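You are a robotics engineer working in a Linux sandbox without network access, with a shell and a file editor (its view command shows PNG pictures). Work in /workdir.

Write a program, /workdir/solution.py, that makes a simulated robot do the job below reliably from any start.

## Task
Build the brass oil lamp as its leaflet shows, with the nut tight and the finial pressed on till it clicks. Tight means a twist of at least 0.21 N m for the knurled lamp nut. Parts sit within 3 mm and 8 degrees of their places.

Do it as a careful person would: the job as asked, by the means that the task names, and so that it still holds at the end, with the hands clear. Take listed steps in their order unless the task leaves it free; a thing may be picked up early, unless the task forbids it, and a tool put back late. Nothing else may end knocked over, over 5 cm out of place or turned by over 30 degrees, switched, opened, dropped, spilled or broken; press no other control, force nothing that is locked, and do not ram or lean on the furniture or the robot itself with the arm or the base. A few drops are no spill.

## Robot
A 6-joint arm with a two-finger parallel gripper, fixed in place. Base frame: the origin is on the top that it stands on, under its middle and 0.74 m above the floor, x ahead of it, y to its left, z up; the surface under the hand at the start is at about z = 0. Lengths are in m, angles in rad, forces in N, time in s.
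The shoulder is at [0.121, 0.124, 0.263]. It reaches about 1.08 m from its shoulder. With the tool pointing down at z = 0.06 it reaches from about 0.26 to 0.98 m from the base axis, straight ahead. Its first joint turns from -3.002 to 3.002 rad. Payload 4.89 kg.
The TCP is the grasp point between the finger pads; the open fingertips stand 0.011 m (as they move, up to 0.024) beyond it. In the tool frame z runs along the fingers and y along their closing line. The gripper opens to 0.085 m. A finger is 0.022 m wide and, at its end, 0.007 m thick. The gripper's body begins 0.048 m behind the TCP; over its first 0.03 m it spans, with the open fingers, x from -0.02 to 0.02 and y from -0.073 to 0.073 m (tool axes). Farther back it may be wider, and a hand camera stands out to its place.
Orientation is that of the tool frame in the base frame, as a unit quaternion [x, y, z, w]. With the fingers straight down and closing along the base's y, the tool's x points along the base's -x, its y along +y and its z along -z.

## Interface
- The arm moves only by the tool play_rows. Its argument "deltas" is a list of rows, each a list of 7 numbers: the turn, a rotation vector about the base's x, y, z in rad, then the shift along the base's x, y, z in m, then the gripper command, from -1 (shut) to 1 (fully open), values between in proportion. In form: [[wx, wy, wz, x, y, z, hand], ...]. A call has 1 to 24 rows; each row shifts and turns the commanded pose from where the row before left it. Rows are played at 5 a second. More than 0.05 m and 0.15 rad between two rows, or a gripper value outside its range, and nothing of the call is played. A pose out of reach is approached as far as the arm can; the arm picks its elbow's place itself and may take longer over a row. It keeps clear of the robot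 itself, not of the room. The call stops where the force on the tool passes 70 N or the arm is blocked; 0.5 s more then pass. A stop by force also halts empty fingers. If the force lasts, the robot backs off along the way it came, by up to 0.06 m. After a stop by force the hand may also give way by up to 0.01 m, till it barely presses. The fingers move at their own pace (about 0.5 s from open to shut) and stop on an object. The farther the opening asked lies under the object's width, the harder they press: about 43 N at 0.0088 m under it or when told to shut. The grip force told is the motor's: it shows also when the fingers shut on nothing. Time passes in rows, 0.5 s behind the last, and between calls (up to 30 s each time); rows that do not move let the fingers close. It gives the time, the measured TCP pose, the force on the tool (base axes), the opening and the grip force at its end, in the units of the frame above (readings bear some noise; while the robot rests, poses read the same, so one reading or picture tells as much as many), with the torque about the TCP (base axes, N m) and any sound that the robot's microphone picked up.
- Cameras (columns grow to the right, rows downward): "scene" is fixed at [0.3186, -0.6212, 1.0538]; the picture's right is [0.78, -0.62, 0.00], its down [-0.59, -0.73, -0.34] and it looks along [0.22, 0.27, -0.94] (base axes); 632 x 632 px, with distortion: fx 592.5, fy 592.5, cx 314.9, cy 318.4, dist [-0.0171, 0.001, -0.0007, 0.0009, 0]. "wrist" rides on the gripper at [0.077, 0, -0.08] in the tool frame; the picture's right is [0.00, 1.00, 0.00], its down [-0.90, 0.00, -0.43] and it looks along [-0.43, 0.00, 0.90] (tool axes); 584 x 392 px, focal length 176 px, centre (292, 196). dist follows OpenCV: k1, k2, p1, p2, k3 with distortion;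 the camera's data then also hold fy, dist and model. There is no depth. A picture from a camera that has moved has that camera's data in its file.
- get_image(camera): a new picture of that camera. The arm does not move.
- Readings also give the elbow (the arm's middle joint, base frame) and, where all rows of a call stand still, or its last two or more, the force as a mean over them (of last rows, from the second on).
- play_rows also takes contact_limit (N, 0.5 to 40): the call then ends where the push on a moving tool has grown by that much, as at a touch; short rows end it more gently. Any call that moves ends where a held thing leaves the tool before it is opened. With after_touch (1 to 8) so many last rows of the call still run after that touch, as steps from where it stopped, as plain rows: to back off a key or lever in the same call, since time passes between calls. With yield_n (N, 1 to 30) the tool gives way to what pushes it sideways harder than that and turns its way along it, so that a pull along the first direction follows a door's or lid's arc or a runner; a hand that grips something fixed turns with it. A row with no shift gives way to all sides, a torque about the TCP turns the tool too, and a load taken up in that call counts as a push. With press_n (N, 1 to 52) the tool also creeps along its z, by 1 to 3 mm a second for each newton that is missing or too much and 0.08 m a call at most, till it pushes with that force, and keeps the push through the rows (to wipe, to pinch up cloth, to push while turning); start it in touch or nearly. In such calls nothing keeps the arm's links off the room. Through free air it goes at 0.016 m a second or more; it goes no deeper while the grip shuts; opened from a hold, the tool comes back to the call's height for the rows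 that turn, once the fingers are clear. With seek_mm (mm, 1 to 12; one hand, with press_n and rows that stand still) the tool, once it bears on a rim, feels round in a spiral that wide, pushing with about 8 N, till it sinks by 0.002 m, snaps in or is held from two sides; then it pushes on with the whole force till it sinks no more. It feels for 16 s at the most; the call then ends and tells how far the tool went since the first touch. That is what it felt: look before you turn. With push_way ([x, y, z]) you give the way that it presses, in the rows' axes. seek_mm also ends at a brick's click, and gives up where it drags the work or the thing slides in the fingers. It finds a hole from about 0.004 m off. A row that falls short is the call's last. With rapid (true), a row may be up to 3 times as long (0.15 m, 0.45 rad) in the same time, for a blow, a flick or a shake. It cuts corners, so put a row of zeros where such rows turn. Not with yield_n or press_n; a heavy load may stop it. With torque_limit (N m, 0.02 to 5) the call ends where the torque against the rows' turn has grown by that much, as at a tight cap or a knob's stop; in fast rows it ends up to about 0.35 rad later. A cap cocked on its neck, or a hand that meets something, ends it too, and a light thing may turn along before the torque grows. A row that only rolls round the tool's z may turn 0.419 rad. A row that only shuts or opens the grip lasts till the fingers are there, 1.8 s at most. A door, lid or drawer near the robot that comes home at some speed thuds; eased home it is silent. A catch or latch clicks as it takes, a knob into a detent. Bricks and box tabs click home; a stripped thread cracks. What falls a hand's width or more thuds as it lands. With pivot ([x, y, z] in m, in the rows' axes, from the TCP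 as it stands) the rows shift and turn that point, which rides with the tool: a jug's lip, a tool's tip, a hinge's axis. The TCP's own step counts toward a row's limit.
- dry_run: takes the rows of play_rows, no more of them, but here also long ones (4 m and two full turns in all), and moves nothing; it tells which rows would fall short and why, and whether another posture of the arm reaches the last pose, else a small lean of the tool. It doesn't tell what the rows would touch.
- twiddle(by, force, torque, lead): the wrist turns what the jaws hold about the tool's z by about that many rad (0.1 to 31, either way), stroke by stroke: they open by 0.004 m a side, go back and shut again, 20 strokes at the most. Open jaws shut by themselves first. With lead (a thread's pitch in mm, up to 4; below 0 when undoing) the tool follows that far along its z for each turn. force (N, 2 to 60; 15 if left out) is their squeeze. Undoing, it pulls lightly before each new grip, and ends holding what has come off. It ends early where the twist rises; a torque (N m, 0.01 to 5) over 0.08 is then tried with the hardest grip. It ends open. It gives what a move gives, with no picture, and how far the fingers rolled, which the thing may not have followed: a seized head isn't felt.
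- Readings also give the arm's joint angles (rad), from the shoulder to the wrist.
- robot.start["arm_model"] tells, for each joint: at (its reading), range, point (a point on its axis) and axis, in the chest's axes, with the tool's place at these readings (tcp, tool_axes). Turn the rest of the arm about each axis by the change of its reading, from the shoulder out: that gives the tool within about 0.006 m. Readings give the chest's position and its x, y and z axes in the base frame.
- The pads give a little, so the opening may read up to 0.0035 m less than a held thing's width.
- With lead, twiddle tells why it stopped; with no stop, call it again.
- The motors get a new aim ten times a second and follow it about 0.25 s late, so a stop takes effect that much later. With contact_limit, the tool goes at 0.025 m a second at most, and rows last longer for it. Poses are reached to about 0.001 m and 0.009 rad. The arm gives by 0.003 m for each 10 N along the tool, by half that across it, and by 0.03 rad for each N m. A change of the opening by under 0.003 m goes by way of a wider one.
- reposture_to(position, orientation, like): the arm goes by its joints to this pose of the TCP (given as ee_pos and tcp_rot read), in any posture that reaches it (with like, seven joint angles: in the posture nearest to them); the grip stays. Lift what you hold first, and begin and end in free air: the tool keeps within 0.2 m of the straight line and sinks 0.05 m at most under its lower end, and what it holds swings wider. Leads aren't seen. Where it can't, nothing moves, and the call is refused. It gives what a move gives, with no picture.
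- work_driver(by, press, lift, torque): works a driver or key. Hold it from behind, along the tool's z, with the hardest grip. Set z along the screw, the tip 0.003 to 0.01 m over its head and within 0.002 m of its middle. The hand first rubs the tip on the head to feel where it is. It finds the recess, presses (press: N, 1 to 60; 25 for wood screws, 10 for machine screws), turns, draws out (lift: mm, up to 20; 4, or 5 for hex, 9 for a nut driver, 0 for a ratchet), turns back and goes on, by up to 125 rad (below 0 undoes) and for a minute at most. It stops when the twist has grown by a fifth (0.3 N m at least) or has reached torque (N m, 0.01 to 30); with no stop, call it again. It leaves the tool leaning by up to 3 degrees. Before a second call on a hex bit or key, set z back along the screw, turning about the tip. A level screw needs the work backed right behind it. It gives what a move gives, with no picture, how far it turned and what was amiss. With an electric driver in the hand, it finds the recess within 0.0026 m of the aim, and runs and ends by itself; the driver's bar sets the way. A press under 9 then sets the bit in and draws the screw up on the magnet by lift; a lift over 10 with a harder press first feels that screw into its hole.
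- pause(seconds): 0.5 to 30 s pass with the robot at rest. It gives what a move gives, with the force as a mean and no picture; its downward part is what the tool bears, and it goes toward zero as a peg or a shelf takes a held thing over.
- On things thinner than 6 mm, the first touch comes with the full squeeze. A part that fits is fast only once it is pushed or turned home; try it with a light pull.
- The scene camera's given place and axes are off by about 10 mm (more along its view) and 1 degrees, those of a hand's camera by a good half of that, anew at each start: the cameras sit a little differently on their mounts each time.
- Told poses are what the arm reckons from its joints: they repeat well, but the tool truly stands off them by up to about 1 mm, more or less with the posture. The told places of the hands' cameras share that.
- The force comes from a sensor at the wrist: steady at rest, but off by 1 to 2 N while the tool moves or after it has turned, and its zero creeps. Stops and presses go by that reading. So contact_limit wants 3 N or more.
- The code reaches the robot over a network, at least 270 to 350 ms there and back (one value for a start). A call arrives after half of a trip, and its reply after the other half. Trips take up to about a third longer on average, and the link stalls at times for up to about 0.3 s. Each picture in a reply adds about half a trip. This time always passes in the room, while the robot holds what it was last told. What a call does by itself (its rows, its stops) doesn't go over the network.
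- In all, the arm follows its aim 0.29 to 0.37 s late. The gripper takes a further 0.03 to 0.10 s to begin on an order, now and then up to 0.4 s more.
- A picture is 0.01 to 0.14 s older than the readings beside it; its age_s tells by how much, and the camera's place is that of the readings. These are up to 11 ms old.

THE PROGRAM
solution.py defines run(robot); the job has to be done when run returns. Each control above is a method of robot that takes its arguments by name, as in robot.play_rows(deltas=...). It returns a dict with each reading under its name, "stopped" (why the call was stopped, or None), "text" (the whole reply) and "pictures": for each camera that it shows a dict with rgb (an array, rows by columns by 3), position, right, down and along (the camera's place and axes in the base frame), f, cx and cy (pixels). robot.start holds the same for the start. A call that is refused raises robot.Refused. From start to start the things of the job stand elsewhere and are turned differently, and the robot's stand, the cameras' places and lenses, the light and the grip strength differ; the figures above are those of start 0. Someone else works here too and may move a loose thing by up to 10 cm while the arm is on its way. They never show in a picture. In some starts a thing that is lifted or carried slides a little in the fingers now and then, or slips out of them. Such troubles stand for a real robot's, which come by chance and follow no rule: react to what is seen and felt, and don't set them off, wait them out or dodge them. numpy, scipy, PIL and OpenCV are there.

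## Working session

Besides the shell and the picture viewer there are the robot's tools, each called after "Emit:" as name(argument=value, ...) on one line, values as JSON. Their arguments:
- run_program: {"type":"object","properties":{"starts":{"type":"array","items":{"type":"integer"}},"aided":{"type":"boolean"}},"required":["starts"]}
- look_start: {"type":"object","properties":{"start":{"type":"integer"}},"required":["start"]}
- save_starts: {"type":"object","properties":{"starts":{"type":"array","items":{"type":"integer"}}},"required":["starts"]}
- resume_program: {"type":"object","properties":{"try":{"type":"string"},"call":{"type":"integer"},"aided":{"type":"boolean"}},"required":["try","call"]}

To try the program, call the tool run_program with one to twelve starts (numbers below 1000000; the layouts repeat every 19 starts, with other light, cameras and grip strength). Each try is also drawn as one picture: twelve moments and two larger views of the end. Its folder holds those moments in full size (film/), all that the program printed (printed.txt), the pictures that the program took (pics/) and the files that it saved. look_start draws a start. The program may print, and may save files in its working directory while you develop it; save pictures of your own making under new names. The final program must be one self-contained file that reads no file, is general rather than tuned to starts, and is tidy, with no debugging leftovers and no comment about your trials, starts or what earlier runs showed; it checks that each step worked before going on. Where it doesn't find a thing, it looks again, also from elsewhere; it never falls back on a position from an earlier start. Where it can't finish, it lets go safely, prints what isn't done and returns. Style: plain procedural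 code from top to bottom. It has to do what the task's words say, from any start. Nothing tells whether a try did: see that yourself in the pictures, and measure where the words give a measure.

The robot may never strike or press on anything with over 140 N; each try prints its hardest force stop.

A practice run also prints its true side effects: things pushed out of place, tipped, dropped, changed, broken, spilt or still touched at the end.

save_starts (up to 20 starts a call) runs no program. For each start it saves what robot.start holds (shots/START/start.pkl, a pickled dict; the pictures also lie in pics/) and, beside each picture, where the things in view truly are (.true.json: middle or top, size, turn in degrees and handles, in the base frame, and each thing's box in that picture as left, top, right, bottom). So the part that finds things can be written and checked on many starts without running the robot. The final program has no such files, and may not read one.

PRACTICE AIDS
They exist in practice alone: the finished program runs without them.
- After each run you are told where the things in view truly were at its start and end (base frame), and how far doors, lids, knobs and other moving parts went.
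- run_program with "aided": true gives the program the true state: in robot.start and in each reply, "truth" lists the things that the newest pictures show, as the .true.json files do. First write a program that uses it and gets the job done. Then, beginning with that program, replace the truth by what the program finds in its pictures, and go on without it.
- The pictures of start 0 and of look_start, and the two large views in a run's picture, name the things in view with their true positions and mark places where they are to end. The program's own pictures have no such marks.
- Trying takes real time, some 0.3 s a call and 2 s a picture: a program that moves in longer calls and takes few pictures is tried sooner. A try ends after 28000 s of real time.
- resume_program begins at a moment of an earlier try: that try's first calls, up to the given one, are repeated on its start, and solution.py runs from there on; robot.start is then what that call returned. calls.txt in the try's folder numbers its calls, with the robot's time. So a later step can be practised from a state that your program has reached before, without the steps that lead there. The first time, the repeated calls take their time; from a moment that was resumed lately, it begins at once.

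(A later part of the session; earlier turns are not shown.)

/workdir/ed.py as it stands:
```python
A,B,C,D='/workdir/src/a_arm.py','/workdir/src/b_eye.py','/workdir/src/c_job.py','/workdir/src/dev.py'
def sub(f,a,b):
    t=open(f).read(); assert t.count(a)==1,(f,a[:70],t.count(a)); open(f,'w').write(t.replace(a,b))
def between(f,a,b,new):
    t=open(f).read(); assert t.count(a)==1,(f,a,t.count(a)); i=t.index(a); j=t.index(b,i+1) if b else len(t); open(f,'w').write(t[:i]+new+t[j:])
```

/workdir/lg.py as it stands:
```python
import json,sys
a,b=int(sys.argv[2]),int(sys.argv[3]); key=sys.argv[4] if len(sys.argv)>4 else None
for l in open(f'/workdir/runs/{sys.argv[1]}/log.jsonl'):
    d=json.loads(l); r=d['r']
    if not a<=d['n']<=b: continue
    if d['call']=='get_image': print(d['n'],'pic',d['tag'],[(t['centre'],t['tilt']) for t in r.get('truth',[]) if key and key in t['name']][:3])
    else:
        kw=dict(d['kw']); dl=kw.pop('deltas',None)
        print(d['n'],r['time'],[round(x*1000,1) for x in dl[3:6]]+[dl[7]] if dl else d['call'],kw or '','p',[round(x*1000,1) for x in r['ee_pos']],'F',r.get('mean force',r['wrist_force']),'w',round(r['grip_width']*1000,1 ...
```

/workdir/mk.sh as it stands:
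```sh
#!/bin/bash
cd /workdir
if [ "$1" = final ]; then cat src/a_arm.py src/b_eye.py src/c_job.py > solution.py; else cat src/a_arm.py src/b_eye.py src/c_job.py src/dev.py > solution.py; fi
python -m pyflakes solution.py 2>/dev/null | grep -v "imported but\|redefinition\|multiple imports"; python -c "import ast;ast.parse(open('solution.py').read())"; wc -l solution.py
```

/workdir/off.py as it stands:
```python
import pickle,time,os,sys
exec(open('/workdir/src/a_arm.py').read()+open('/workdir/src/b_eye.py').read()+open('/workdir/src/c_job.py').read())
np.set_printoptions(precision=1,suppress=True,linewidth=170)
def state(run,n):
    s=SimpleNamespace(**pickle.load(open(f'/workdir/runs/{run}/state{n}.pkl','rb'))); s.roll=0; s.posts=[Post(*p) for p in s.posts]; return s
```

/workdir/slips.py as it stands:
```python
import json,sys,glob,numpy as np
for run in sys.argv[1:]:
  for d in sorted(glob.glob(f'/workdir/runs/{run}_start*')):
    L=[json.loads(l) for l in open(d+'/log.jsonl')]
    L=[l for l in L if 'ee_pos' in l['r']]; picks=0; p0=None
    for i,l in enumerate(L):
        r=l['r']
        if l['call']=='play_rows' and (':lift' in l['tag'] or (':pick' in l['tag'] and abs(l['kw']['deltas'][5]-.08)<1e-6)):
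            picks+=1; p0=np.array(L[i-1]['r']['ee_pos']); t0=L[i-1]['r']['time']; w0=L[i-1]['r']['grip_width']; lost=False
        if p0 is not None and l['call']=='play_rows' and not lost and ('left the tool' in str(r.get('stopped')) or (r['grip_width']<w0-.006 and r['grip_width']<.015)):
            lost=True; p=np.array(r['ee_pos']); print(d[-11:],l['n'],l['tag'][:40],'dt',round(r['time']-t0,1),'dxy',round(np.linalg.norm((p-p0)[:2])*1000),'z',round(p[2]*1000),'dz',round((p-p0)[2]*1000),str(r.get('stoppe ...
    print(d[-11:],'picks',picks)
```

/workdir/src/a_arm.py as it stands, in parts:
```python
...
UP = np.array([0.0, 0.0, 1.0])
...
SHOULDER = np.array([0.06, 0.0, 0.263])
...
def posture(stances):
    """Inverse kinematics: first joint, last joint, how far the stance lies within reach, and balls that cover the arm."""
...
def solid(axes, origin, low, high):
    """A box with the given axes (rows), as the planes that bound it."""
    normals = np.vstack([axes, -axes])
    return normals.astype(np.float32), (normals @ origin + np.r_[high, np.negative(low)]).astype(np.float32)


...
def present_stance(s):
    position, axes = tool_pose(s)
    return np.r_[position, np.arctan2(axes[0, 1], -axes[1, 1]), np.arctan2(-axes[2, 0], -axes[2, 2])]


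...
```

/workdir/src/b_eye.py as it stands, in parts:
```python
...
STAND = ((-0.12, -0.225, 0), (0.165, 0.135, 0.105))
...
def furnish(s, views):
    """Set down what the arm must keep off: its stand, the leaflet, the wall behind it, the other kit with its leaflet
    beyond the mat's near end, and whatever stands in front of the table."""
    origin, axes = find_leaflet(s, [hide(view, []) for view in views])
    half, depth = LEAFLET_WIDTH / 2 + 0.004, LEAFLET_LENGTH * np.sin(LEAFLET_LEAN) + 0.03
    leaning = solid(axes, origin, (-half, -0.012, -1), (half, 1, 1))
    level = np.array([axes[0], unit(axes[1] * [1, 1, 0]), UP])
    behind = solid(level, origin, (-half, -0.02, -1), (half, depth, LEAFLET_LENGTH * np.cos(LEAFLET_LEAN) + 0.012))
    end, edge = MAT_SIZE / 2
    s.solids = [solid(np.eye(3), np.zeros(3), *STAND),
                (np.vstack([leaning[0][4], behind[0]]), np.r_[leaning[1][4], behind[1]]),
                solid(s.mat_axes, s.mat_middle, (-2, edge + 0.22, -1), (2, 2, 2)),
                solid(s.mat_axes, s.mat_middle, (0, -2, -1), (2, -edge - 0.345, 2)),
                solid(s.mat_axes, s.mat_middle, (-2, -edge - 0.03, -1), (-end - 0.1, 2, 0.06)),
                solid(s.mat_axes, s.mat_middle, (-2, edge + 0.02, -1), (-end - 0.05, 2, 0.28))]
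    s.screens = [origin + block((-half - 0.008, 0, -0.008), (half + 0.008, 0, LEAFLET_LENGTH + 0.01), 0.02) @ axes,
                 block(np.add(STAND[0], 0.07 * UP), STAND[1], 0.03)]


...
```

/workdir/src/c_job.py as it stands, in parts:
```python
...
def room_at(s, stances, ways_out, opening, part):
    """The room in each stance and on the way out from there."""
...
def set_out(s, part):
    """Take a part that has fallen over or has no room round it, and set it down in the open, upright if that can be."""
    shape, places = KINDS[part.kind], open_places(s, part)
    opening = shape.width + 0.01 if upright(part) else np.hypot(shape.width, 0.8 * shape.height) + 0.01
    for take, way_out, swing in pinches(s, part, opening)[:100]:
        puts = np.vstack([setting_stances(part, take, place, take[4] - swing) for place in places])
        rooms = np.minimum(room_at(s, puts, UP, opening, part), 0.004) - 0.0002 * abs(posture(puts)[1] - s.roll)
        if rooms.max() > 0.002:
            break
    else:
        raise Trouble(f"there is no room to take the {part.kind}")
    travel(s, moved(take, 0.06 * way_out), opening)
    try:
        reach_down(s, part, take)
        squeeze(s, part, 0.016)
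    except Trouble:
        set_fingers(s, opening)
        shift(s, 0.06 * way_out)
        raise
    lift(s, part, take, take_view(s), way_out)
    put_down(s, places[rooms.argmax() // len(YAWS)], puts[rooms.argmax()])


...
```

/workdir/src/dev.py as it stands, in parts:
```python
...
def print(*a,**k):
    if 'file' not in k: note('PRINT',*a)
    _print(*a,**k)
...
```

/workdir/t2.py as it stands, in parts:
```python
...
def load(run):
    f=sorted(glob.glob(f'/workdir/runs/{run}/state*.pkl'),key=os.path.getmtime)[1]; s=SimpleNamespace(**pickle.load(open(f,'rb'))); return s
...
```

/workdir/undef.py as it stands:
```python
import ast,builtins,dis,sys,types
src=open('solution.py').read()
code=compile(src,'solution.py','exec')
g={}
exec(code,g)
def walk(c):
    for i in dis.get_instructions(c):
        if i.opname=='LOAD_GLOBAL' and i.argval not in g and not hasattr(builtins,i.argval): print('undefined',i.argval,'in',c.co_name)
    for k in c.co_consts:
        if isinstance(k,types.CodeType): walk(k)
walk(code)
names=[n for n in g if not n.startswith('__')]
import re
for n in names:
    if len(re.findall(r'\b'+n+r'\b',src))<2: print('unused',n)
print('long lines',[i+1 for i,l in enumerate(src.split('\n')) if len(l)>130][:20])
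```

```bash
cd /workdir && python lg.py 024_start6 223 238 | cut -c1-170; python - <<'E'
import json
for l in open('/workdir/runs/024_start6/log.jsonl'):
    d=json.loads(l)
    if d['n'] in (229,230,231,232,233): print(d['n'],d['tag'],[ (k,v) for k,v in d['r'].items() if 'reach' in k or k=='joint angles'])
E
```

```text
223 454.7 [0.0, 0.0, 0.0, 1]  p [546.8, -294.0, 168.2] F [0.24, 0.38, -0.11] w 43.7  
224 463.2 [452.3, 50.7, -66.2, 24]  p [999.1, -244.0, 101.5] F [-0.6, 3.7, -1.7] w 44.8  
225 466.5 [-0.0, 0.7, -59.5, 2] {'contact_limit': 6} p [999.0, -243.3, 43.3] F [-0.1, 0.1, 0.7] w 44.8  
226 468.1 [0.0, 0.0, 0.0, 2]  p [999.0, -243.2, 43.2] F [-0.19, 0.1, 0.59] w 38.1  
227 469.6 [0.0, 0.0, 0.0, 2]  p [999.0, -243.3, 43.4] F [-0.24, 0.07, 0.88] w 36.1  
228 pic cup:set_out<choose_way<bring<set_cup []
229 471.7 [0.0, 0.0, 80.0, 3]  p [999.4, -243.2, 122.9] F [-0.2, 0.4, -0.1] w 35.6  
230 477.9 [-586.5, -92.9, 197.1, 24]  p [412.2, -335.6, 320.0] F [0.2, -4.4, 1.8] w 35.6  
231 480.8 [-56.6, 18.1, -218.0, 10]  p [355.9, -318.0, 101.9] F [-0.4, -3.9, 2.0] w 35.6  
232 484.2 [0.0, 0.0, -63.0, 13] {'contact_limit': 4} p [356.0, -317.8, 48.3] F [0.7, -0.7, 0.5] w 35.6  
233 488.0 [0.0, 0.0, 71.7, 3] {'contact_limit': 10} p [356.3, -317.8, 119.9] F [-0.7, -0.4, -1.2] w 35.6  
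234 494.1 [543.2, 45.9, 200.1, 24]  p [899.1, -272.1, 319.7] F [0.1, 4.4, -3.9] w 35.6  
235 497.1 [99.6, 28.5, -216.6, 10]  p [998.2, -243.5, 103.1] F [0.1, 5.4, -3.6] w 35.6  
236 500.8 [0.0, 0.0, -63.0, 13] {'contact_limit': 4} p [998.5, -242.9, 43.7] F [0.4, -0.6, 1.2] w 35.6 stopped in row 13: the force on the tool changed by as much  
237 502.4 [0.0, 0.0, 0.0, 2]  p [998.3, -244.1, 43.5] F [0.16, -0.81, 0.55] w 44.5  
238 504.0 [0.0, 0.0, 80.0, 3]  p [998.6, -244.0, 123.3] F [0.7, -0.5, -0.3] w 44.5  
229 cup:lift<set_out<choose_way<bring [('joint angles', [-0.555, 1.426, 0.0, 0.206, 1.712, 0.876, -1.445])]
230 cup:travel<put_down<set_out<choose_way [('joint angles', [-1.021, -0.166, 0.0, 2.405, 2.943, 1.609, 0.042])]
231 cup:travel<put_down<set_out<choose_way [('joint angles', [-1.033, 0.606, 0.0, 2.653, 3.943, 1.747, 0.216])]
232 cup:put_down<set_out<choose_way<bring [('joint angles', [-1.033, 0.857, 0.0, 2.608, 4.15, 1.749, 0.216]), ('out of reach, approached as far as the arm can', "row 12 (row 12: the arm would meet the robot's body; short by 0.004 m and 0.0 rad)")]
233 cup:back_off<recover [('joint angles', [-1.031, 0.515, 0.0, 2.658, 3.857, 1.749, 0.216])]
```

```bash
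cd /workdir && cat > t1.py <<'E'
exec(open('/workdir/off.py').read())
import json,glob
s=state('024_start6',223)
for d in sorted(glob.glob('/workdir/runs/0[12]*_start*/log.jsonl')):
  for l in open(d):
    D=json.loads(l); r=D['r']
    k=[k for k in r if 'out of reach' in k]
    if k:
        s.reply=r; st=present_stance(s); sw,ro,sl,balls,rad=posture(st[None]); N,O=s.solids[0]
        gb=(balls[0]@N.T-O).max(1)-rad
        print(d[14:24],D['n'],st[:3]*1000,np.degrees(st[3:]),'slack',sl*1000,'stand',gb.reshape(-1,7).min(1)*1000,'axis',(np.linalg.norm((balls[0]-SHOULDER)[:,:2],axis=1)-rad).reshape(-1,7).min(1)*1000,r['joint angles'][1:5],r[k[0]][:70])
E
python t1.py | tail -12
```

```text
017_start4 189 [ 100.6 -563.4  179.7] [147.8  27.1] slack [191.7] stand [291.8 225.5 208.5 218.6 229.6 252.7] axis [ 80.6  65.7 264.6 333.5 446.5 478.3] [0.288, 0.0, 2.094, 2.477] row 8 (row 8: the arm would meet the robot's body; short by 0.004 m an
017_start4 191 [ 100.6 -563.5  179.7] [147.8  27.1] slack [191.7] stand [291.7 225.5 208.5 218.6 229.7 252.8] axis [ 80.6  65.8 264.7 333.6 446.6 478.4] [0.288, 0.0, 2.094, 2.477] row 1 (row 1: the arm would meet the robot's body; short by 0.03 m and
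017_start4 193 [ 100.6 -563.5  179.7] [147.8  27.1] slack [191.7] stand [291.7 225.5 208.5 218.6 229.7 252.8] axis [ 80.6  65.8 264.7 333.6 446.6 478.4] [0.288, 0.0, 2.094, 2.477] row 1 (row 1: the arm would meet the robot's body; short by 0.027 m an
017_start4 220 [ 100.7 -563.7  178.9] [147.8  27.2] slack [191.6] stand [291.6 224.6 207.6 217.6 229.7 252.9] axis [ 80.8  66.6 265.  333.7 446.7 478.5] [0.29, 0.0, 2.098, 2.487] row 8 (row 8: the arm would meet the robot's body; short by 0.004 m an
017_start4 222 [ 100.6 -563.7  178.9] [147.8  27.2] slack [191.5] stand [291.6 224.6 207.6 217.6 229.7 252.9] axis [ 80.8  66.6 265.  333.7 446.7 478.5] [0.29, 0.0, 2.098, 2.487] row 1 (row 1: the arm would meet the robot's body; short by 0.03 m and
017_start4 224 [ 100.7 -563.7  178.9] [147.8  27.2] slack [191.6] stand [291.6 224.6 207.6 217.6 229.7 252.9] axis [ 80.8  66.6 265.  333.7 446.7 478.5] [0.29, 0.0, 2.098, 2.487] row 1 (row 1: the arm would meet the robot's body; short by 0.027 m an
017_start4 251 [  99.9 -563.2  179.2] [147.5  27.4] slack [190.8] stand [291.7 224.1 207.1 217.2 228.3 251.6] axis [ 80.7  65.9 263.7 332.3 445.2 477.3] [0.288, 0.0, 2.105, 2.496] row 8 (row 8: the arm would meet the robot's body; short by 0.004 m an
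017_start4 253 [  99.8 -563.1  179. ] [147.6  27.5] slack [190.7] stand [291.7 224.  207.  217.1 228.3 251.7] axis [ 80.7  66.1 263.8 332.4 445.4 477.4] [0.288, 0.0, 2.105, 2.496] row 1 (row 1: the arm would meet the robot's body; short by 0.03 m and
017_start4 255 [  99.8 -563.1  179. ] [147.6  27.5] slack [190.7] stand [291.7 224.  207.  217.1 228.3 251.7] axis [ 80.7  66.1 263.8 332.4 445.4 477.4] [0.288, 0.0, 2.105, 2.496] row 1 (row 1: the arm would meet the robot's body; short by 0.027 m an
019_start6 371 [172.4  82.2 154.2] [75.1 40.3] slack [-50.7] stand [292.9 228.9 211.9 163.9 125.5  99.8] axis [ 79.  -32.8  33.8 134.2 181.3 163.8] [-0.267, 0.0, 2.649, 1.857] row 21 (row 21: the arm would meet the robot's body; short by 0.008 m 
024_start6 232 [ 356.  -317.8   48.3] [104.9  40.3] slack [52.7] stand [227.1   9.6  17.3  42.9  93.4 118.3] axis [141.8 141.6 143.5 165.3 235.9 296.1] [0.857, 0.0, 2.608, 4.15] row 12 (row 12: the arm would meet the robot's body; short by 0.004 m 
024_start6 254 [ 356.2 -318.1   47.6] [105.   40.1] slack [53.1] stand [227.2   9.6  17.4  43.1  93.5 118.5] axis [141.7 142.1 143.9 165.7 236.5 296.7] [0.857, 0.0, 2.608, 4.145] row 12 (row 12: the arm would meet the robot's body; short by 0.004 m 
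```

```bash
cd /workdir && python - <<'E'
from ed import *
sub(B,"s.solids = [solid(np.eye(3), np.zeros(3), *STAND),","s.solids = [solid(np.eye(3), np.zeros(3), np.subtract(STAND[0], 0.012), np.add(STAND[1], 0.012)),")
sub(C,'''        rooms = np.minimum(room_at(s, puts, UP, opening, part), 0.004) - 0.0002 * abs(posture(puts)[1] - s.roll)
        if rooms.max() > 0.002:''','''        rooms = np.minimum(room_at(s, puts, UP, opening, part), 0.02) - 0.0005 * abs(posture(puts)[1] - s.roll)
        if rooms.max() > 0.002:''')
E
./mk.sh && python undef.py
```

```text
1501 solution.py
unused os
unused traceback
long lines [658, 775, 1015, 1240, 1443, 1447, 1452, 1468, 1475, 1491, 1492, 1495]
```

Emit:
run_program(starts=[24,26,27,28,29,30,31,32], aided=true)

```text
start 24: the program ran to its end; ended at 1344 s after 599 calls; force stops 0; side effects: none; picture: runs/025_start24/film.png
truly, at the start (base frame, m): lamp foot middle [0.51, -0.426, 0.1], turned -58.0 degrees; wide brass collar middle [0.708, -0.341, 0.007], turned -60.0 degrees; large baluster middle [0.798, -0.239, 0.016], turned 29.0 degrees; large lamp tier middle [0.312, -0.143, 0.008], turned 27.0 degrees; oil cup middle [0.937, -0.528, 0.014], turned -73.0 degrees; oil cup middle [0.611, -0.491, 0.014], turned -94.0 degrees; oil cup middle [0.757, -0.391, 0.014], turned 28.0 degrees; oil cup middle [0.783, -0.452, 0.014], turned 164.0 degrees; oil cup middle [0.591, -0.309, 0.014], turned 44.0 degrees; oil cup middle [0.742, -0.524, 0.014], turned 94.0 degrees; red enamel bead middle [0.665, -0.111, 0.009], turned -125.0 degrees; small baluster middle [0.744, -0.171, 0.012], turned -82.0 degrees; small lamp tier middle [0.461, 0.061, 0.008], turned 121.0 degrees; oil cup middle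 [0.827, -0.366, 0.014], turned 32.0 degrees; oil cup middle [0.67, -0.207, 0.014], turned -75.0 degrees; oil cup middle [1.056, -0.253, 0.014], turned -21.0 degrees
truly, at the end (base frame, m): large lamp tier middle [0.51, -0.426, 0.08], turned 104.0 degrees; oil cup middle [0.526, -0.368, 0.09], turned -81.0 degrees; oil cup middle [0.489, -0.391, 0.147], turned 45.0 degrees; oil cup middle [0.544, -0.405, 0.147], turned 81.0 degrees; oil cup middle [0.493, -0.484, 0.09], turned 152.0 degrees; oil cup middle [0.477, -0.447, 0.147], turned 0.0 degrees; oil cup middle [0.452, -0.44, 0.09], turned 105.0 degrees; small lamp tier middle [0.51, -0.426, 0.137], turned 77.0 degrees; oil cup middle [0.551, -0.469, 0.09], turned -21.0 degrees; oil cup middle [0.532, -0.459, 0.147], turned -96.0 degrees; oil cup middle [0.469, -0.382, 0.09], turned 144.0 degrees; blue enamel canopy middle [0.509, -0.426, 0.168], turned 109.0 degrees; knurled lamp nut middle [0.51, -0.426, 0.181], turned -147.0 degrees; pointed finial middle [0.51, -0.426, 0.208], turned 153.0 degrees
large baluster: the large baluster is not where it was
The lamp is built.

start 26: the program ran to its end; ended at 1324 s after 591 calls; force stops 0; side effects: none; picture: runs/025_start26/film.png
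truly, at the start (base frame, m): lamp foot middle [0.533, -0.199, 0.1], turned -139.0 degrees; wide brass collar middle [0.299, -0.232, 0.007], turned -152.0 degrees; large baluster middle [0.624, -0.549, 0.016], turned 180.0 degrees; large lamp tier middle [0.341, -0.024, 0.008], turned -45.0 degrees; oil cup middle [0.395, -0.288, 0.014], turned 74.0 degrees; oil cup middle [0.99, -0.275, 0.014], turned -64.0 degrees; oil cup middle [0.717, -0.46, 0.014], turned -129.0 degrees; oil cup middle [0.765, -0.38, 0.014], turned 25.0 degrees; oil cup middle [0.906, -0.438, 0.014], turned 35.0 degrees; oil cup middle [0.569, -0.306, 0.014], turned 141.0 degrees; red enamel bead middle [0.599, -0.089, 0.009], turned -70.0 degrees; small baluster middle [0.635, -0.401, 0.012], turned -3.0 degrees; small lamp tier middle [0.453, 0.197, 0.008], turned 27.0 degrees; oil cup middle [0.829, -0.449, 0.014], turned 160.0 degrees; oil cup middle [0.8, -0.233, 0.014], turned -156.0 degrees; oil cup middle [0.657, -0.06, 0.014], turned 148.0 degrees
truly, at the end (base frame, m): large lamp tier middle [0.533, -0.199, 0.08], turned 15.0 degrees; oil cup middle [0.498, -0.218, 0.147], turned 112.0 degrees; oil cup middle [0.574, -0.156, 0.09], turned -126.0 degrees; oil cup middle [0.548, -0.256, 0.09], turned -127.0 degrees; oil cup middle [0.59, -0.214, 0.09], turned 18.0 degrees; oil cup middle [0.517, -0.141, 0.09], turned 38.0 degrees; oil cup middle [0.567, -0.179, 0.147], turned 58.0 degrees; small lamp tier middle [0.532, -0.198, 0.137], turned -105.0 degrees; oil cup middle [0.491, -0.214, 0.091], turned 140.0 degrees; oil cup middle [0.475, -0.183, 0.09], turned -171.0 degrees; oil cup middle [0.552, -0.233, 0.147], turned 85.0 degrees; oil cup middle [0.512, -0.163, 0.147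], turned 133.0 degrees; blue enamel canopy middle [0.533, -0.199, 0.168], turned 52.0 degrees; knurled lamp nut middle [0.533, -0.199, 0.181], turned 142.0 degrees; pointed finial middle [0.533, -0.199, 0.208], turned -107.0 degrees; lamp leaflet middle [0.787, 0.019, 0.133], turned -41.0 degrees
The lamp is built.

start 27: the program ran to its end; ended at 1233 s after 558 calls; force stops 0; side effects: none; picture: runs/025_start27/film.png
truly, at the start (base frame, m): lamp foot middle [0.243, -0.634, 0.1], turned -83.0 degrees; wide brass collar middle [0.064, -0.565, 0.007], turned 175.0 degrees; large baluster middle [0.412, -0.609, 0.016], turned 0.0 degrees; large lamp tier middle [0.144, -0.312, 0.008], turned -3.0 degrees; oil cup middle [0.04, -0.744, 0.014], turned 27.0 degrees; oil cup middle [0.155, -0.762, 0.014], turned 65.0 degrees; oil cup middle [0.243, -0.967, 0.014], turned -1.0 degrees; oil cup middle [0.435, -0.757, 0.014], turned 123.0 degrees; oil cup middle [0.231, -0.746, 0.014], turned 30.0 degrees; oil cup middle [0.354, -0.899, 0.014], turned -72.0 degrees; red enamel bead middle [0.218, -0.488, 0.009], turned -167.0 degrees; small baluster middle [0.363, -0.784, 0.012], turned 106.0 degrees; small lamp tier middle [0.404, -0.296, 0.008], turned -143.0 degrees; oil cup middle [0.112, -0.833, 0.014], turned -39.0 degrees; oil cup middle [0.279, -0.894, 0.014], turned -141.0 degrees; oil cup middle [0.344, -0.652, 0.014], turned -91.0 degrees
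truly, at the end (base frame, m): lamp foot middle [0.243, -0.634, 0.1], turned -83.0 degrees; large lamp tier middle [0.243, -0.634, 0.08], turned 130.0 degrees; oil cup middle [0.278, -0.654, 0.147], turned 81.0 degrees; oil cup middle [0.299, -0.654, 0.09], turned 74.0 degrees; oil cup middle [0.289, -0.596, 0.09], turned 7.0 degrees; oil cup middle [0.197, -0.672, 0.09], turned 32.0 degrees; oil cup middle [0.263, -0.599, 0.147], turned -134.0 degrees; oil cup middle [0.233, -0.575, 0.09], turned -111.0 degrees; red enamel bead middle [0.243, -0.635, 0.096], turned -107.0 degrees; small lamp tier middle [0.243, -0.634, 0.137], turned -164.0 degrees; oil cup middle [0.253, -0.693, 0.09], turned -54.0 degrees; oil cup middle [0.187, -0.613, 0.09], turned -133.0 degrees; oil cup middle [0.208, -0.615, 0.147], turned 50.0 degrees; oil cup middle [0.224, -0.669, 0.147], turned -111.0 degrees; green enamel bead middle [0.243, -0.634, 0.153], turned -105.0 degrees; blue enamel canopy middle [0.243, -0.635, 0.168], turned -34.0 degrees
The lamp is built.

start 28: the program ran to its end; ended at 3706 s after 1573 calls; force stops 0; side effects: none; picture: runs/025_start28/film.png
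truly, at the start (base frame, m): lamp foot middle [0.255, -0.52, 0.1], turned -89.0 degrees; wide brass collar middle [0.084, -0.38, 0.007], turned 108.0 degrees; large baluster middle [0.206, -0.75, 0.016], turned 82.0 degrees; large lamp tier middle [0.2, -0.245, 0.008], turned 94.0 degrees; oil cup middle [0.184, -0.629, 0.014], turned 70.0 degrees; oil cup middle [0.209, -0.95, 0.014], turned 18.0 degrees; oil cup middle [0.296, -0.716, 0.014], turned -84.0 degrees; oil cup middle [0.305, -0.622, 0.014], turned -147.0 degrees; oil cup middle [0.411, -0.822, 0.014], turned 124.0 degrees; oil cup middle [-0.005, -0.576, 0.014], turned -120.0 degrees; red enamel bead middle [0.117, -0.544, 0.009], turned -113.0 degrees; small baluster middle [0.442, -0.893, 0.012], turned 2.0 degrees; small lamp tier middle [0.502, -0.205, 0.008], turned -13.0 degrees; oil cup middle [0.383, -0.412, 0.014], turned -43.0 degrees; oil cup middle [0.248, -0.845, 0.014], turned 106.0 degrees; oil cup middle [0.369, -0.68, 0.014], turned -175.0 degrees
truly, at the end (base frame, m): lamp foot middle [0.255, -0.52, 0.1], turned -89.0 degrees; wide brass collar middle [0.255, -0.52, 0.033], turned -116.0 degrees; large baluster middle [0.255, -0.521, 0.056], turned 51.0 degrees; large lamp tier middle [0.255, -0.52, 0.08], turned 117.0 degrees; oil cup middle [0.266, -0.481, 0.147], turned -48.0 degrees; oil cup middle [0.308, -0.492, 0.09], turned 16.0 degrees; oil cup middle [0.293, -0.53, 0.147], turned 14.0 degrees; oil cup middle [0.202, -0.547, 0.09], turned -130.0 degrees; oil cup middle [0.259, -0.46, 0.09], turned 139.0 degrees; oil cup middle [0.217, -0.509, 0.147], turned 22.0 degrees; small lamp tier middle [0.255, -0.52, 0.137], turned -61.0 degrees; oil cup middle [0.244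, -0.558, 0.147], turned -118.0 degrees; oil cup middle [0.205, -0.487, 0.09], turned 114.0 degrees; oil cup middle [0.306, -0.553, 0.09], turned -167.0 degrees; oil cup middle [0.252, -0.58, 0.09], turned -61.0 degrees; blue enamel canopy middle [0.255, -0.52, 0.168], turned 111.0 degrees
large tier: the fingers did not close on the large tier
cup: the cup has slipped out of the fingers
cup: the cup has slid in the fingers
cup: the cup has slid in the fingers
cup: the cup has slid in the fingers
cup: the cup does not go down to its seat
small tier: the small tier has slipped out of the fingers
finial: the finial has slipped out of the fingers
finial: the finial did not click
finial: the finial did not click
finial: the finial did not click
finial: the finial has slipped out of the fingers
finial: the finial did not click
finial: the finial did not click
finial: the finial did not click
finial: the finial did not click
finial: the finial did not click
finial: the finial did not click
finial: the finial did not click
Stopped: the finial did not click. Not done: finial.

start 29: the program ran to its end; ended at 1336 s after 608 calls; force stops 0; side effects: none; picture: runs/025_start29/film.png
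truly, at the start (base frame, m): lamp foot middle [0.617, -0.26, 0.1], turned -45.0 degrees; wide brass collar middle [0.456, -0.233, 0.007], turned -44.0 degrees; large baluster middle [0.799, -0.472, 0.016], turned 76.0 degrees; large lamp tier middle [0.347, -0.14, 0.008], turned -67.0 degrees; oil cup middle [0.548, -0.379, 0.014], turned -91.0 degrees; oil cup middle [1.046, -0.283, 0.014], turned 105.0 degrees; oil cup middle [0.698, -0.485, 0.014], turned -30.0 degrees; oil cup middle [0.447, -0.38, 0.014], turned -135.0 degrees; oil cup middle [0.593, -0.435, 0.014], turned 89.0 degrees; oil cup middle [0.62, -0.556, 0.014], turned 93.0 degrees; red enamel bead middle [0.537, -0.145, 0.009], turned -129.0 degrees; small baluster middle [0.868, -0.355, 0.012], turned 93.0 degrees; small lamp tier middle [0.544, 0.099, 0.008], turned 23.0 degrees; oil cup middle [0.922, -0.45, 0.014], turned -35.0 degrees; oil cup middle [0.668, -0.403, 0.014], turned 80.0 degrees; oil cup middle [0.788, -0.243, 0.014], turned 11.0 degrees
truly, at the end (base frame, m): large lamp tier middle [0.616, -0.26, 0.08], turned -2.0 degrees; oil cup middle [0.638, -0.294, 0.147], turned -168.0 degrees; oil cup middle [0.669, -0.232, 0.09], turned 13.0 degrees; oil cup middle [0.563, -0.287, 0.09], turned -8.0 degrees; oil cup middle [0.649, -0.238, 0.147], turned -44.0 degrees; oil cup middle [0.583, -0.283, 0.147], turned 169.0 degrees; oil cup middle [0.613, -0.32, 0.09], turned 99.0 degrees; small lamp tier middle [0.616, -0.26, 0.137], turned -10.0 degrees; oil cup middle [0.618, -0.2, 0.09], turned -34.0 degrees; oil cup middle [0.593, -0.228, 0.147], turned 64.0 degrees; oil cup middle [0.666, -0.292, 0.09], turned -4.0 degrees; oil cup middle [0.566, -0.228, 0.09], turned 157.0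 degrees; blue enamel canopy middle [0.616, -0.261, 0.168], turned 105.0 degrees; knurled lamp nut middle [0.616, -0.26, 0.181], turned -34.0 degrees; pointed finial middle [0.616, -0.26, 0.208], turned -15.0 degrees; lamp leaflet middle [0.82, -0.049, 0.133], turned -45.0 degrees
The lamp is built.

start 30: the program ran to its end; ended at 1491 s after 674 calls; force stops 0; side effects: none; picture: runs/025_start30/film.png
truly, at the start (base frame, m): lamp foot middle [0.329, 0.409, 0.1], turned 86.0 degrees; wide brass collar middle [0.146, 0.462, 0.007], turned -137.0 degrees; large baluster middle [0.268, 0.562, 0.016], turned -14.0 degrees; large lamp tier middle [0.199, 0.264, 0.008], turned 42.0 degrees; oil cup middle [0.459, 0.917, 0.014], turned -114.0 degrees; oil cup middle [0.139, 0.541, 0.014], turned -150.0 degrees; oil cup middle [0.41, 0.699, 0.014], turned 13.0 degrees; oil cup middle [0.323, 0.805, 0.014], turned -112.0 degrees; oil cup middle [0.348, 0.935, 0.014], turned 88.0 degrees; oil cup middle [0.155, 0.969, 0.014], turned 175.0 degrees; red enamel bead middle [-0.059, 0.473, 0.009], turned 10.0 degrees; small baluster middle [0.215, 0.85, 0.012], turned -177.0 degrees; small lamp tier middle [0.021, 0.36, 0.008], turned 84.0 degrees; oil cup middle [0.521, 0.51, 0.014], turned -155.0 degrees; oil cup middle [0.202, 0.618, 0.014], turned -136.0 degrees; oil cup middle [0.27, 0.749, 0.014], turned 169.0 degrees
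truly, at the end (base frame, m): lamp foot middle [0.329, 0.409, 0.1], turned 86.0 degrees; large lamp tier middle [0.329, 0.409, 0.08], turned 104.0 degrees; oil cup middle [0.387, 0.424, 0.09], turned -52.0 degrees; oil cup middle [0.327, 0.449, 0.147], turned -133.0 degrees; oil cup middle [0.287, 0.452, 0.09], turned 46.0 degrees; oil cup middle [0.345, 0.467, 0.09], turned -130.0 degrees; oil cup middle [0.271, 0.395, 0.09], turned 65.0 degrees; oil cup middle [0.312, 0.352, 0.09], turned 80.0 degrees; small lamp tier middle [0.329, 0.409, 0.137], turned 48.0 degrees; oil cup middle [0.369, 0.411, 0.147], turned -103.0 degrees; oil cup middle [0.29, 0.407, 0.147], turned -173.0 degrees; oil cup middle [0.371, 0.367, 0.09], turned 115.0 degrees; oil cup middle [0.331, 0.369, 0.147], turned -170.0 degrees; blue enamel canopy middle [0.329, 0.409, 0.168], turned 10.0 degrees; knurled lamp nut middle [0.329, 0.409, 0.181], turned -85.0 degrees; pointed finial middle [0.329, 0.409, 0.208], turned 4.0 degrees
large baluster: the large baluster has slid in the fingers
cup: the fingers did not close on the cup
The lamp is built.

start 31: the program ran to its end; ended at 6 s after 4 calls; force stops 1, the hardest at 84 N; side effects: none; picture: runs/025_start31/film.png
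truly, at the start (base frame, m): lamp foot middle [0.129, -0.616, 0.1], turned 34.0 degrees; wide brass collar middle [0.103, -0.461, 0.007], turned -166.0 degrees; large baluster middle [0.21, -0.741, 0.016], turned -106.0 degrees; large lamp tier middle [0.241, -0.267, 0.008], turned 95.0 degrees; oil cup middle [0.339, -0.503, 0.014], turned 84.0 degrees; oil cup middle [0.266, -0.474, 0.014], turned -161.0 degrees; oil cup middle [0.318, -0.876, 0.014], turned -95.0 degrees; oil cup middle [0.244, -0.949, 0.014], turned 109.0 degrees; oil cup middle [0.158, -0.887, 0.014], turned -149.0 degrees; oil cup middle [0.415, -0.959, 0.014], turned 65.0 degrees; red enamel bead middle [0.402, -0.664, 0.009], turned 77.0 degrees; small baluster middle [0.255, -0.644, 0.012], turned 99.0 degrees; small lamp tier middle [0.5, -0.217, 0.008], turned 94.0 degrees; oil cup middle [0.338, -0.753, 0.014], turned 147.0 degrees; oil cup middle [0.497, -0.906, 0.014], turned 24.0 degrees; oil cup middle [0.103, -0.743, 0.014], turned 147.0 degrees
truly, at the end (base frame, m): lamp foot middle [0.129, -0.616, 0.1], turned 34.0 degrees; wide brass collar middle [0.103, -0.461, 0.007], turned -166.0 degrees; large baluster middle [0.21, -0.741, 0.016], turned -106.0 degrees; large lamp tier middle [0.241, -0.267, 0.008], turned 95.0 degrees; oil cup middle [0.339, -0.503, 0.014], turned 84.0 degrees; oil cup middle [0.266, -0.474, 0.014], turned -161.0 degrees; oil cup middle [0.318, -0.876, 0.014], turned -95.0 degrees; oil cup middle [0.244, -0.949, 0.014], turned 109.0 degrees; oil cup middle [0.158, -0.887, 0.014], turned -149.0 degrees; oil cup middle [0.415, -0.959, 0.014], turned 65.0 degrees; red enamel bead middle [0.402, -0.664, 0.009], turned 77.0 degrees; small baluster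 middle [0.255, -0.644, 0.012], turned 99.0 degrees; small lamp tier middle [0.5, -0.217, 0.008], turned 94.0 degrees; oil cup middle [0.338, -0.753, 0.014], turned 147.0 degrees; oil cup middle [0.497, -0.906, 0.014], turned 24.0 degrees; oil cup middle [0.103, -0.743, 0.014], turned 147.0 degrees
Stopped: the arm was stopped on its way (stopped in row 6: the force on the tool passed its limit at 84 N (the readings are from after the stop); the commanded pose is now the measured one). Not done: collar, large baluster, large tier, cup, cup, cup, cup, cup, cup, red bead, small baluster, small tier, cup, cup, cup, cup, green bead, blue disc, nut, finial.

start 32: the program ran to its end; ended at 1230 s after 562 calls; force stops 0; side effects: none; picture: runs/025_start32/film.png
truly, at the start (base frame, m): lamp foot middle [0.672, -0.281, 0.1], turned 145.0 degrees; wide brass collar middle [0.689, -0.138, 0.007], turned 45.0 degrees; large baluster middle [0.969, -0.387, 0.016], turned -100.0 degrees; large lamp tier middle [0.454, -0.13, 0.008], turned 128.0 degrees; oil cup middle [0.825, -0.256, 0.014], turned 37.0 degrees; oil cup middle [0.481, -0.46, 0.014], turned 90.0 degrees; oil cup middle [0.713, -0.412, 0.014], turned 133.0 degrees; oil cup middle [0.542, -0.516, 0.014], turned -18.0 degrees; oil cup middle [0.897, -0.333, 0.014], turned 144.0 degrees; oil cup middle [0.983, -0.285, 0.014], turned 59.0 degrees; red enamel bead middle [0.409, -0.282, 0.009], turned 50.0 degrees; small baluster middle [0.808, -0.326, 0.012], turned 56.0 degrees; small lamp tier middle [0.5, 0.085, 0.008], turned -100.0 degrees; oil cup middle [0.681, -0.571, 0.014], turned 55.0 degrees; oil cup middle [0.64, -0.42, 0.014], turned -11.0 degrees; oil cup middle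 [0.864, -0.396, 0.014], turned -129.0 degrees
truly, at the end (base frame, m): lamp foot middle [0.672, -0.281, 0.1], turned 145.0 degrees; large lamp tier middle [0.672, -0.28, 0.08], turned 164.0 degrees; oil cup middle [0.713, -0.324, 0.09], turned -14.0 degrees; oil cup middle [0.673, -0.32, 0.147], turned 67.0 degrees; oil cup middle [0.711, -0.279, 0.147], turned 18.0 degrees; oil cup middle [0.632, -0.282, 0.147], turned 40.0 degrees; oil cup middle [0.689, -0.223, 0.09], turned 162.0 degrees; oil cup middle [0.73, -0.266, 0.09], turned -84.0 degrees; small lamp tier middle [0.672, -0.281, 0.137], turned -132.0 degrees; oil cup middle [0.655, -0.337, 0.09], turned 55.0 degrees; oil cup middle [0.67, -0.24, 0.147], turned -20.0 degrees; oil cup middle [0.631, -0.238, 0.09], turned -100.0 degrees; oil cup middle [0.614, -0.294, 0.09], turned -62.0 degrees; blue enamel canopy middle [0.672, -0.282, 0.168], turned -60.0 degrees; knurled lamp nut middle [0.672, -0.281, 0.181], turned 161.0 degrees; pointed finial middle [0.672, -0.281, 0.208], turned 69.0 degrees
The lamp is built.
```

View /workdir/runs/025_start31/film.png

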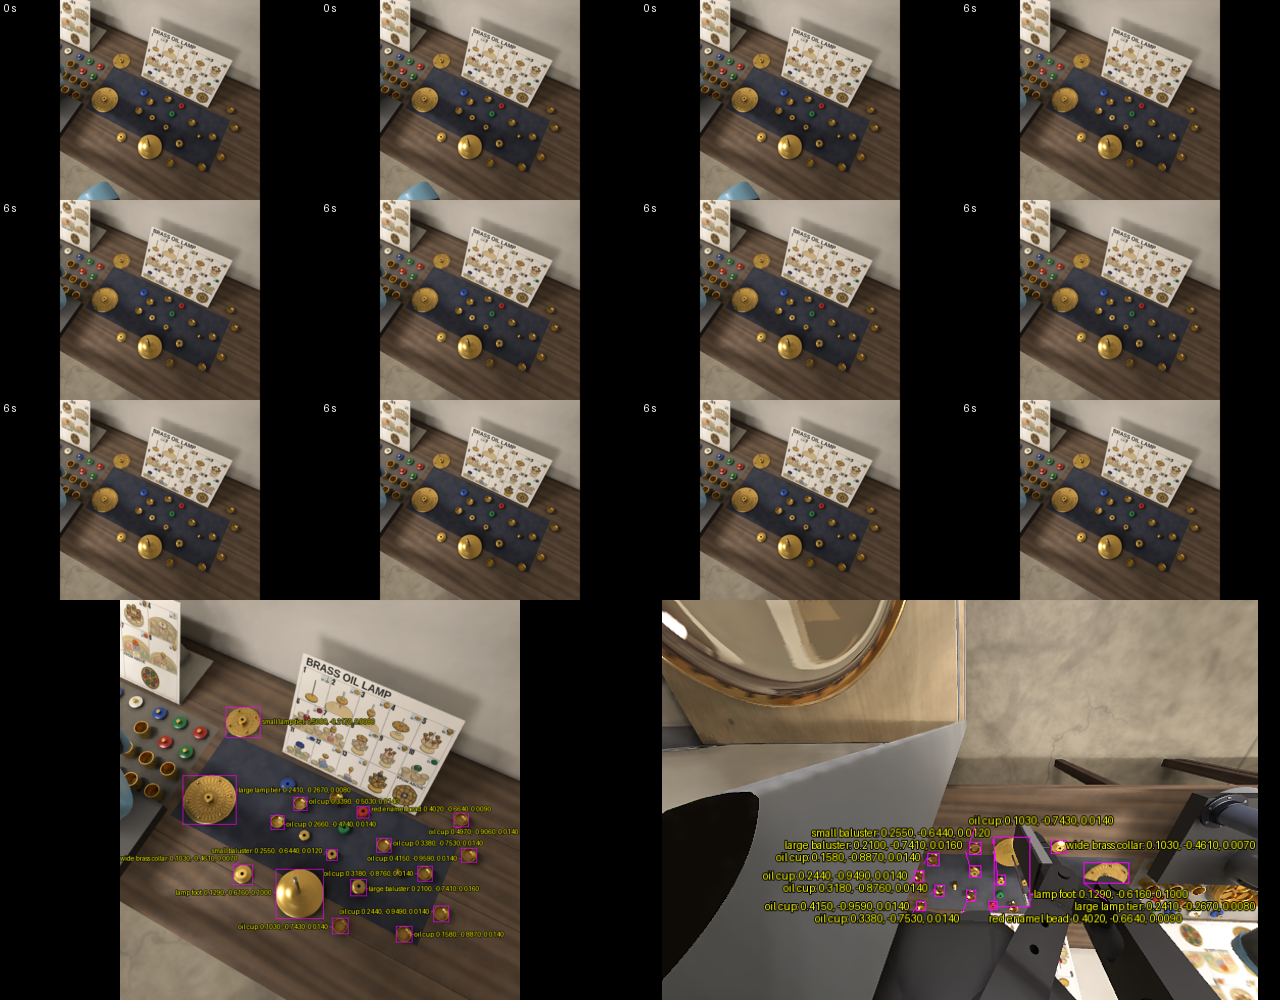

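```bash
cd /workdir; python lg.py 025_start31 1 5 | cut -c1-220; python slips.py 025; python - <<'E'
import pickle,numpy as np
for k in range(19):
    d=pickle.load(open(f'/workdir/shots/{k}/start.pkl','rb')); sc=d['pictures']['scene']; m=np.array(sc['position'])-np.array(sc['along'])*sc['position'][2]/sc['along'][2]
    print(k,np.round(d['ee_pos'],2),np.round(d['tcp_rot'],2),np.round(d['joint angles'],2),np.round(m[:2],2),np.round(sc['position'],2))
E
```

```text
1 1.4 [0.0, 0.0, 62.6, 3]  p [-144.2, -762.1, 400.0] F [-0.4, 0.2, -0.1] w 85.0  
2 3.4 [506.7, 265.9, 0.0, 24]  p [-221.2, -772.6, 410.4] F [3.5, 4.2, 1.9] w 85.0 stopped in row 6: the force on the tool passed its limit at  
3 4.8 [0.0, 0.0, 0.0, 2]  p [-219.0, -772.5, 411.4] F [-0.6, 1.16, 0.3] w 85.0  
4 6.0 [0.0, 0.0, 0.0, 1] {'contact_limit': 10} p [-219.0, -772.5, 411.4] F [0.01, 0.37, 0.19] w 85.0  
025_start24 picks 20
025_start26 picks 20
025_start27 picks 20
025_start28 117 large tier:set_fingers<squeeze<pick<brin dt 46.2 dxy 498 z 32 dz 0 None
025_start28 293 cup:lift<pick<bring<set_cup dt 2.2 dxy 1 z 121 dz 80 None
025_start28 626 small tier:lift<pick<bring<stack dt 2.2 dxy 1 z 112 dz 80 None
025_start28 912 finial:lift<pick<bring<press_finial dt 2.1 dxy 1 z 112 dz 80 None
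025_start28 1210 finial:lift<pick<bring<press_finial dt 2.1 dxy 0 z 113 dz 80 None
025_start28 picks 41
025_start29 picks 20
025_start30 466 cup:set_fingers<squeeze<pick<bring dt 39.4 dxy 195 z 41 dz 1 None
025_start30 picks 21
025_start31 picks 0
025_start32 picks 20
0 [ 0.52 -0.08  0.32] [-0.  1. -0.  0.] [-0.46 -0.05  0.    1.95  1.91  1.57 -0.46] [ 0.56 -0.32] [ 0.32 -0.62  1.05]
1 [ 0.59 -0.1   0.34] [0. 1. 0. 0.] [-0.43  0.11  0.    1.72  1.83  1.57 -0.43] [ 0.66 -0.36] [-0.16 -0.05  0.65]
2 [ 0.52 -0.25  0.32] [0. 1. 0. 0.] [-0.76  0.09  0.    1.81  1.9   1.57 -0.76] [ 0.71 -0.24] [ 0.64 -0.66  1.06]
3 [ 0.39 -0.47  0.29] [-0.  1.  0.  0.] [-1.2   0.23  0.    1.72  1.95  1.57 -1.2 ] [ 0.24 -0.55] [-0.01 -0.85  1.03]
4 [ 0.37 -0.26  0.28] [0. 1. 0. 0.] [-1.03 -0.17  0.    2.17  2.    1.57 -1.03] [ 0.22 -0.57] [-0.11 -0.48  1.4 ]
5 [ 0.2  -0.56  0.34] [0. 1. 0. 0.] [-1.56  0.2   0.    1.61  1.82  1.57 -1.56] [ 0.62 -0.29] [ 0.27 -0.31  1.12]
6 [ 0.43 -0.48  0.29] [-0.  1.  0.  0.] [-1.14  0.29  0.    1.64  1.92  1.57 -1.14] [ 0.69 -0.21] [ 0.6  -0.58  1.07]
7 [ 0.49 -0.05  0.35] [-0.  1.  0.  0.] [-0.42 -0.17  0.    1.97  1.8   1.57 -0.42] [ 0.59 -0.23] [ 0.46 -0.53  1.12]
8 [ 0.14 -0.58  0.26] [0. 1. 0. 0.] [-1.67  0.28  0.    1.74  2.02  1.57 -1.67] [ 0.25 -0.62] [ 0.01 -0.84  1.04]
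9 [ 0.43 -0.42  0.26] [-0.  1.  0.  0.] [-1.09  0.23  0.    1.8   2.04  1.57 -1.09] [ 0.27 -0.58] [ 0.03 -0.72  1.06]
10 [ 0.59 -0.27  0.29] [0. 1. 0. 0.] [-0.7   0.26  0.    1.68  1.94  1.57 -0.7 ] [ 0.59 -0.21] [-0.21 -0.05  0.64]
11 [-0.16  0.6   0.33] [0. 1. 0. 0.] [1.72 0.34 0.   1.47 1.81 1.57 1.72] [0.16 0.6 ] [0.57 0.54 1.05]
12 [0.62 0.05 0.35] [0. 1. 0. 0.] [-0.15  0.14  0.    1.66  1.8   1.57 -0.15] [ 0.46 -0.51] [-0.03 -0.8   1.19]
13 [0.56 0.27 0.33] [-0.  1. -0.  0.] [0.26 0.18 0.   1.68 1.86 1.57 0.26] [ 0.67 -0.16] [ 0.66 -0.9   0.85]
14 [ 0.22 -0.46  0.31] [0. 1. 0. 0.] [-1.51  0.    0.    1.92  1.92  1.57 -1.51] [ 0.65 -0.26] [ 0.19 -0.37  1.04]
15 [ 0.5  -0.31  0.29] [0. 1. 0. 0.] [-0.87  0.14  0.    1.83  1.97  1.57 -0.87] [ 0.71 -0.2 ] [ 0.56 -0.71  1.35]
16 [0.5  0.07 0.25] [0. 1. 0. 0.] [-0.16 -0.03  0.    2.12  2.08  1.57 -0.15] [ 0.67 -0.3 ] [ 0.52 -0.47  1.09]
17 [ 0.51 -0.31  0.25] [0. 1. 0. 0.] [-0.85  0.2   0.    1.88  2.08  1.57 -0.85] [ 0.56 -0.12] [ 0.58 -0.55  1.08]
18 [ 0.33 -0.53  0.34] [0. 1. 0. 0.] [-1.34  0.23  0.    1.58  1.81  1.57 -1.33] [ 0.22 -0.63] [-0.01 -0.78  1.08]
```

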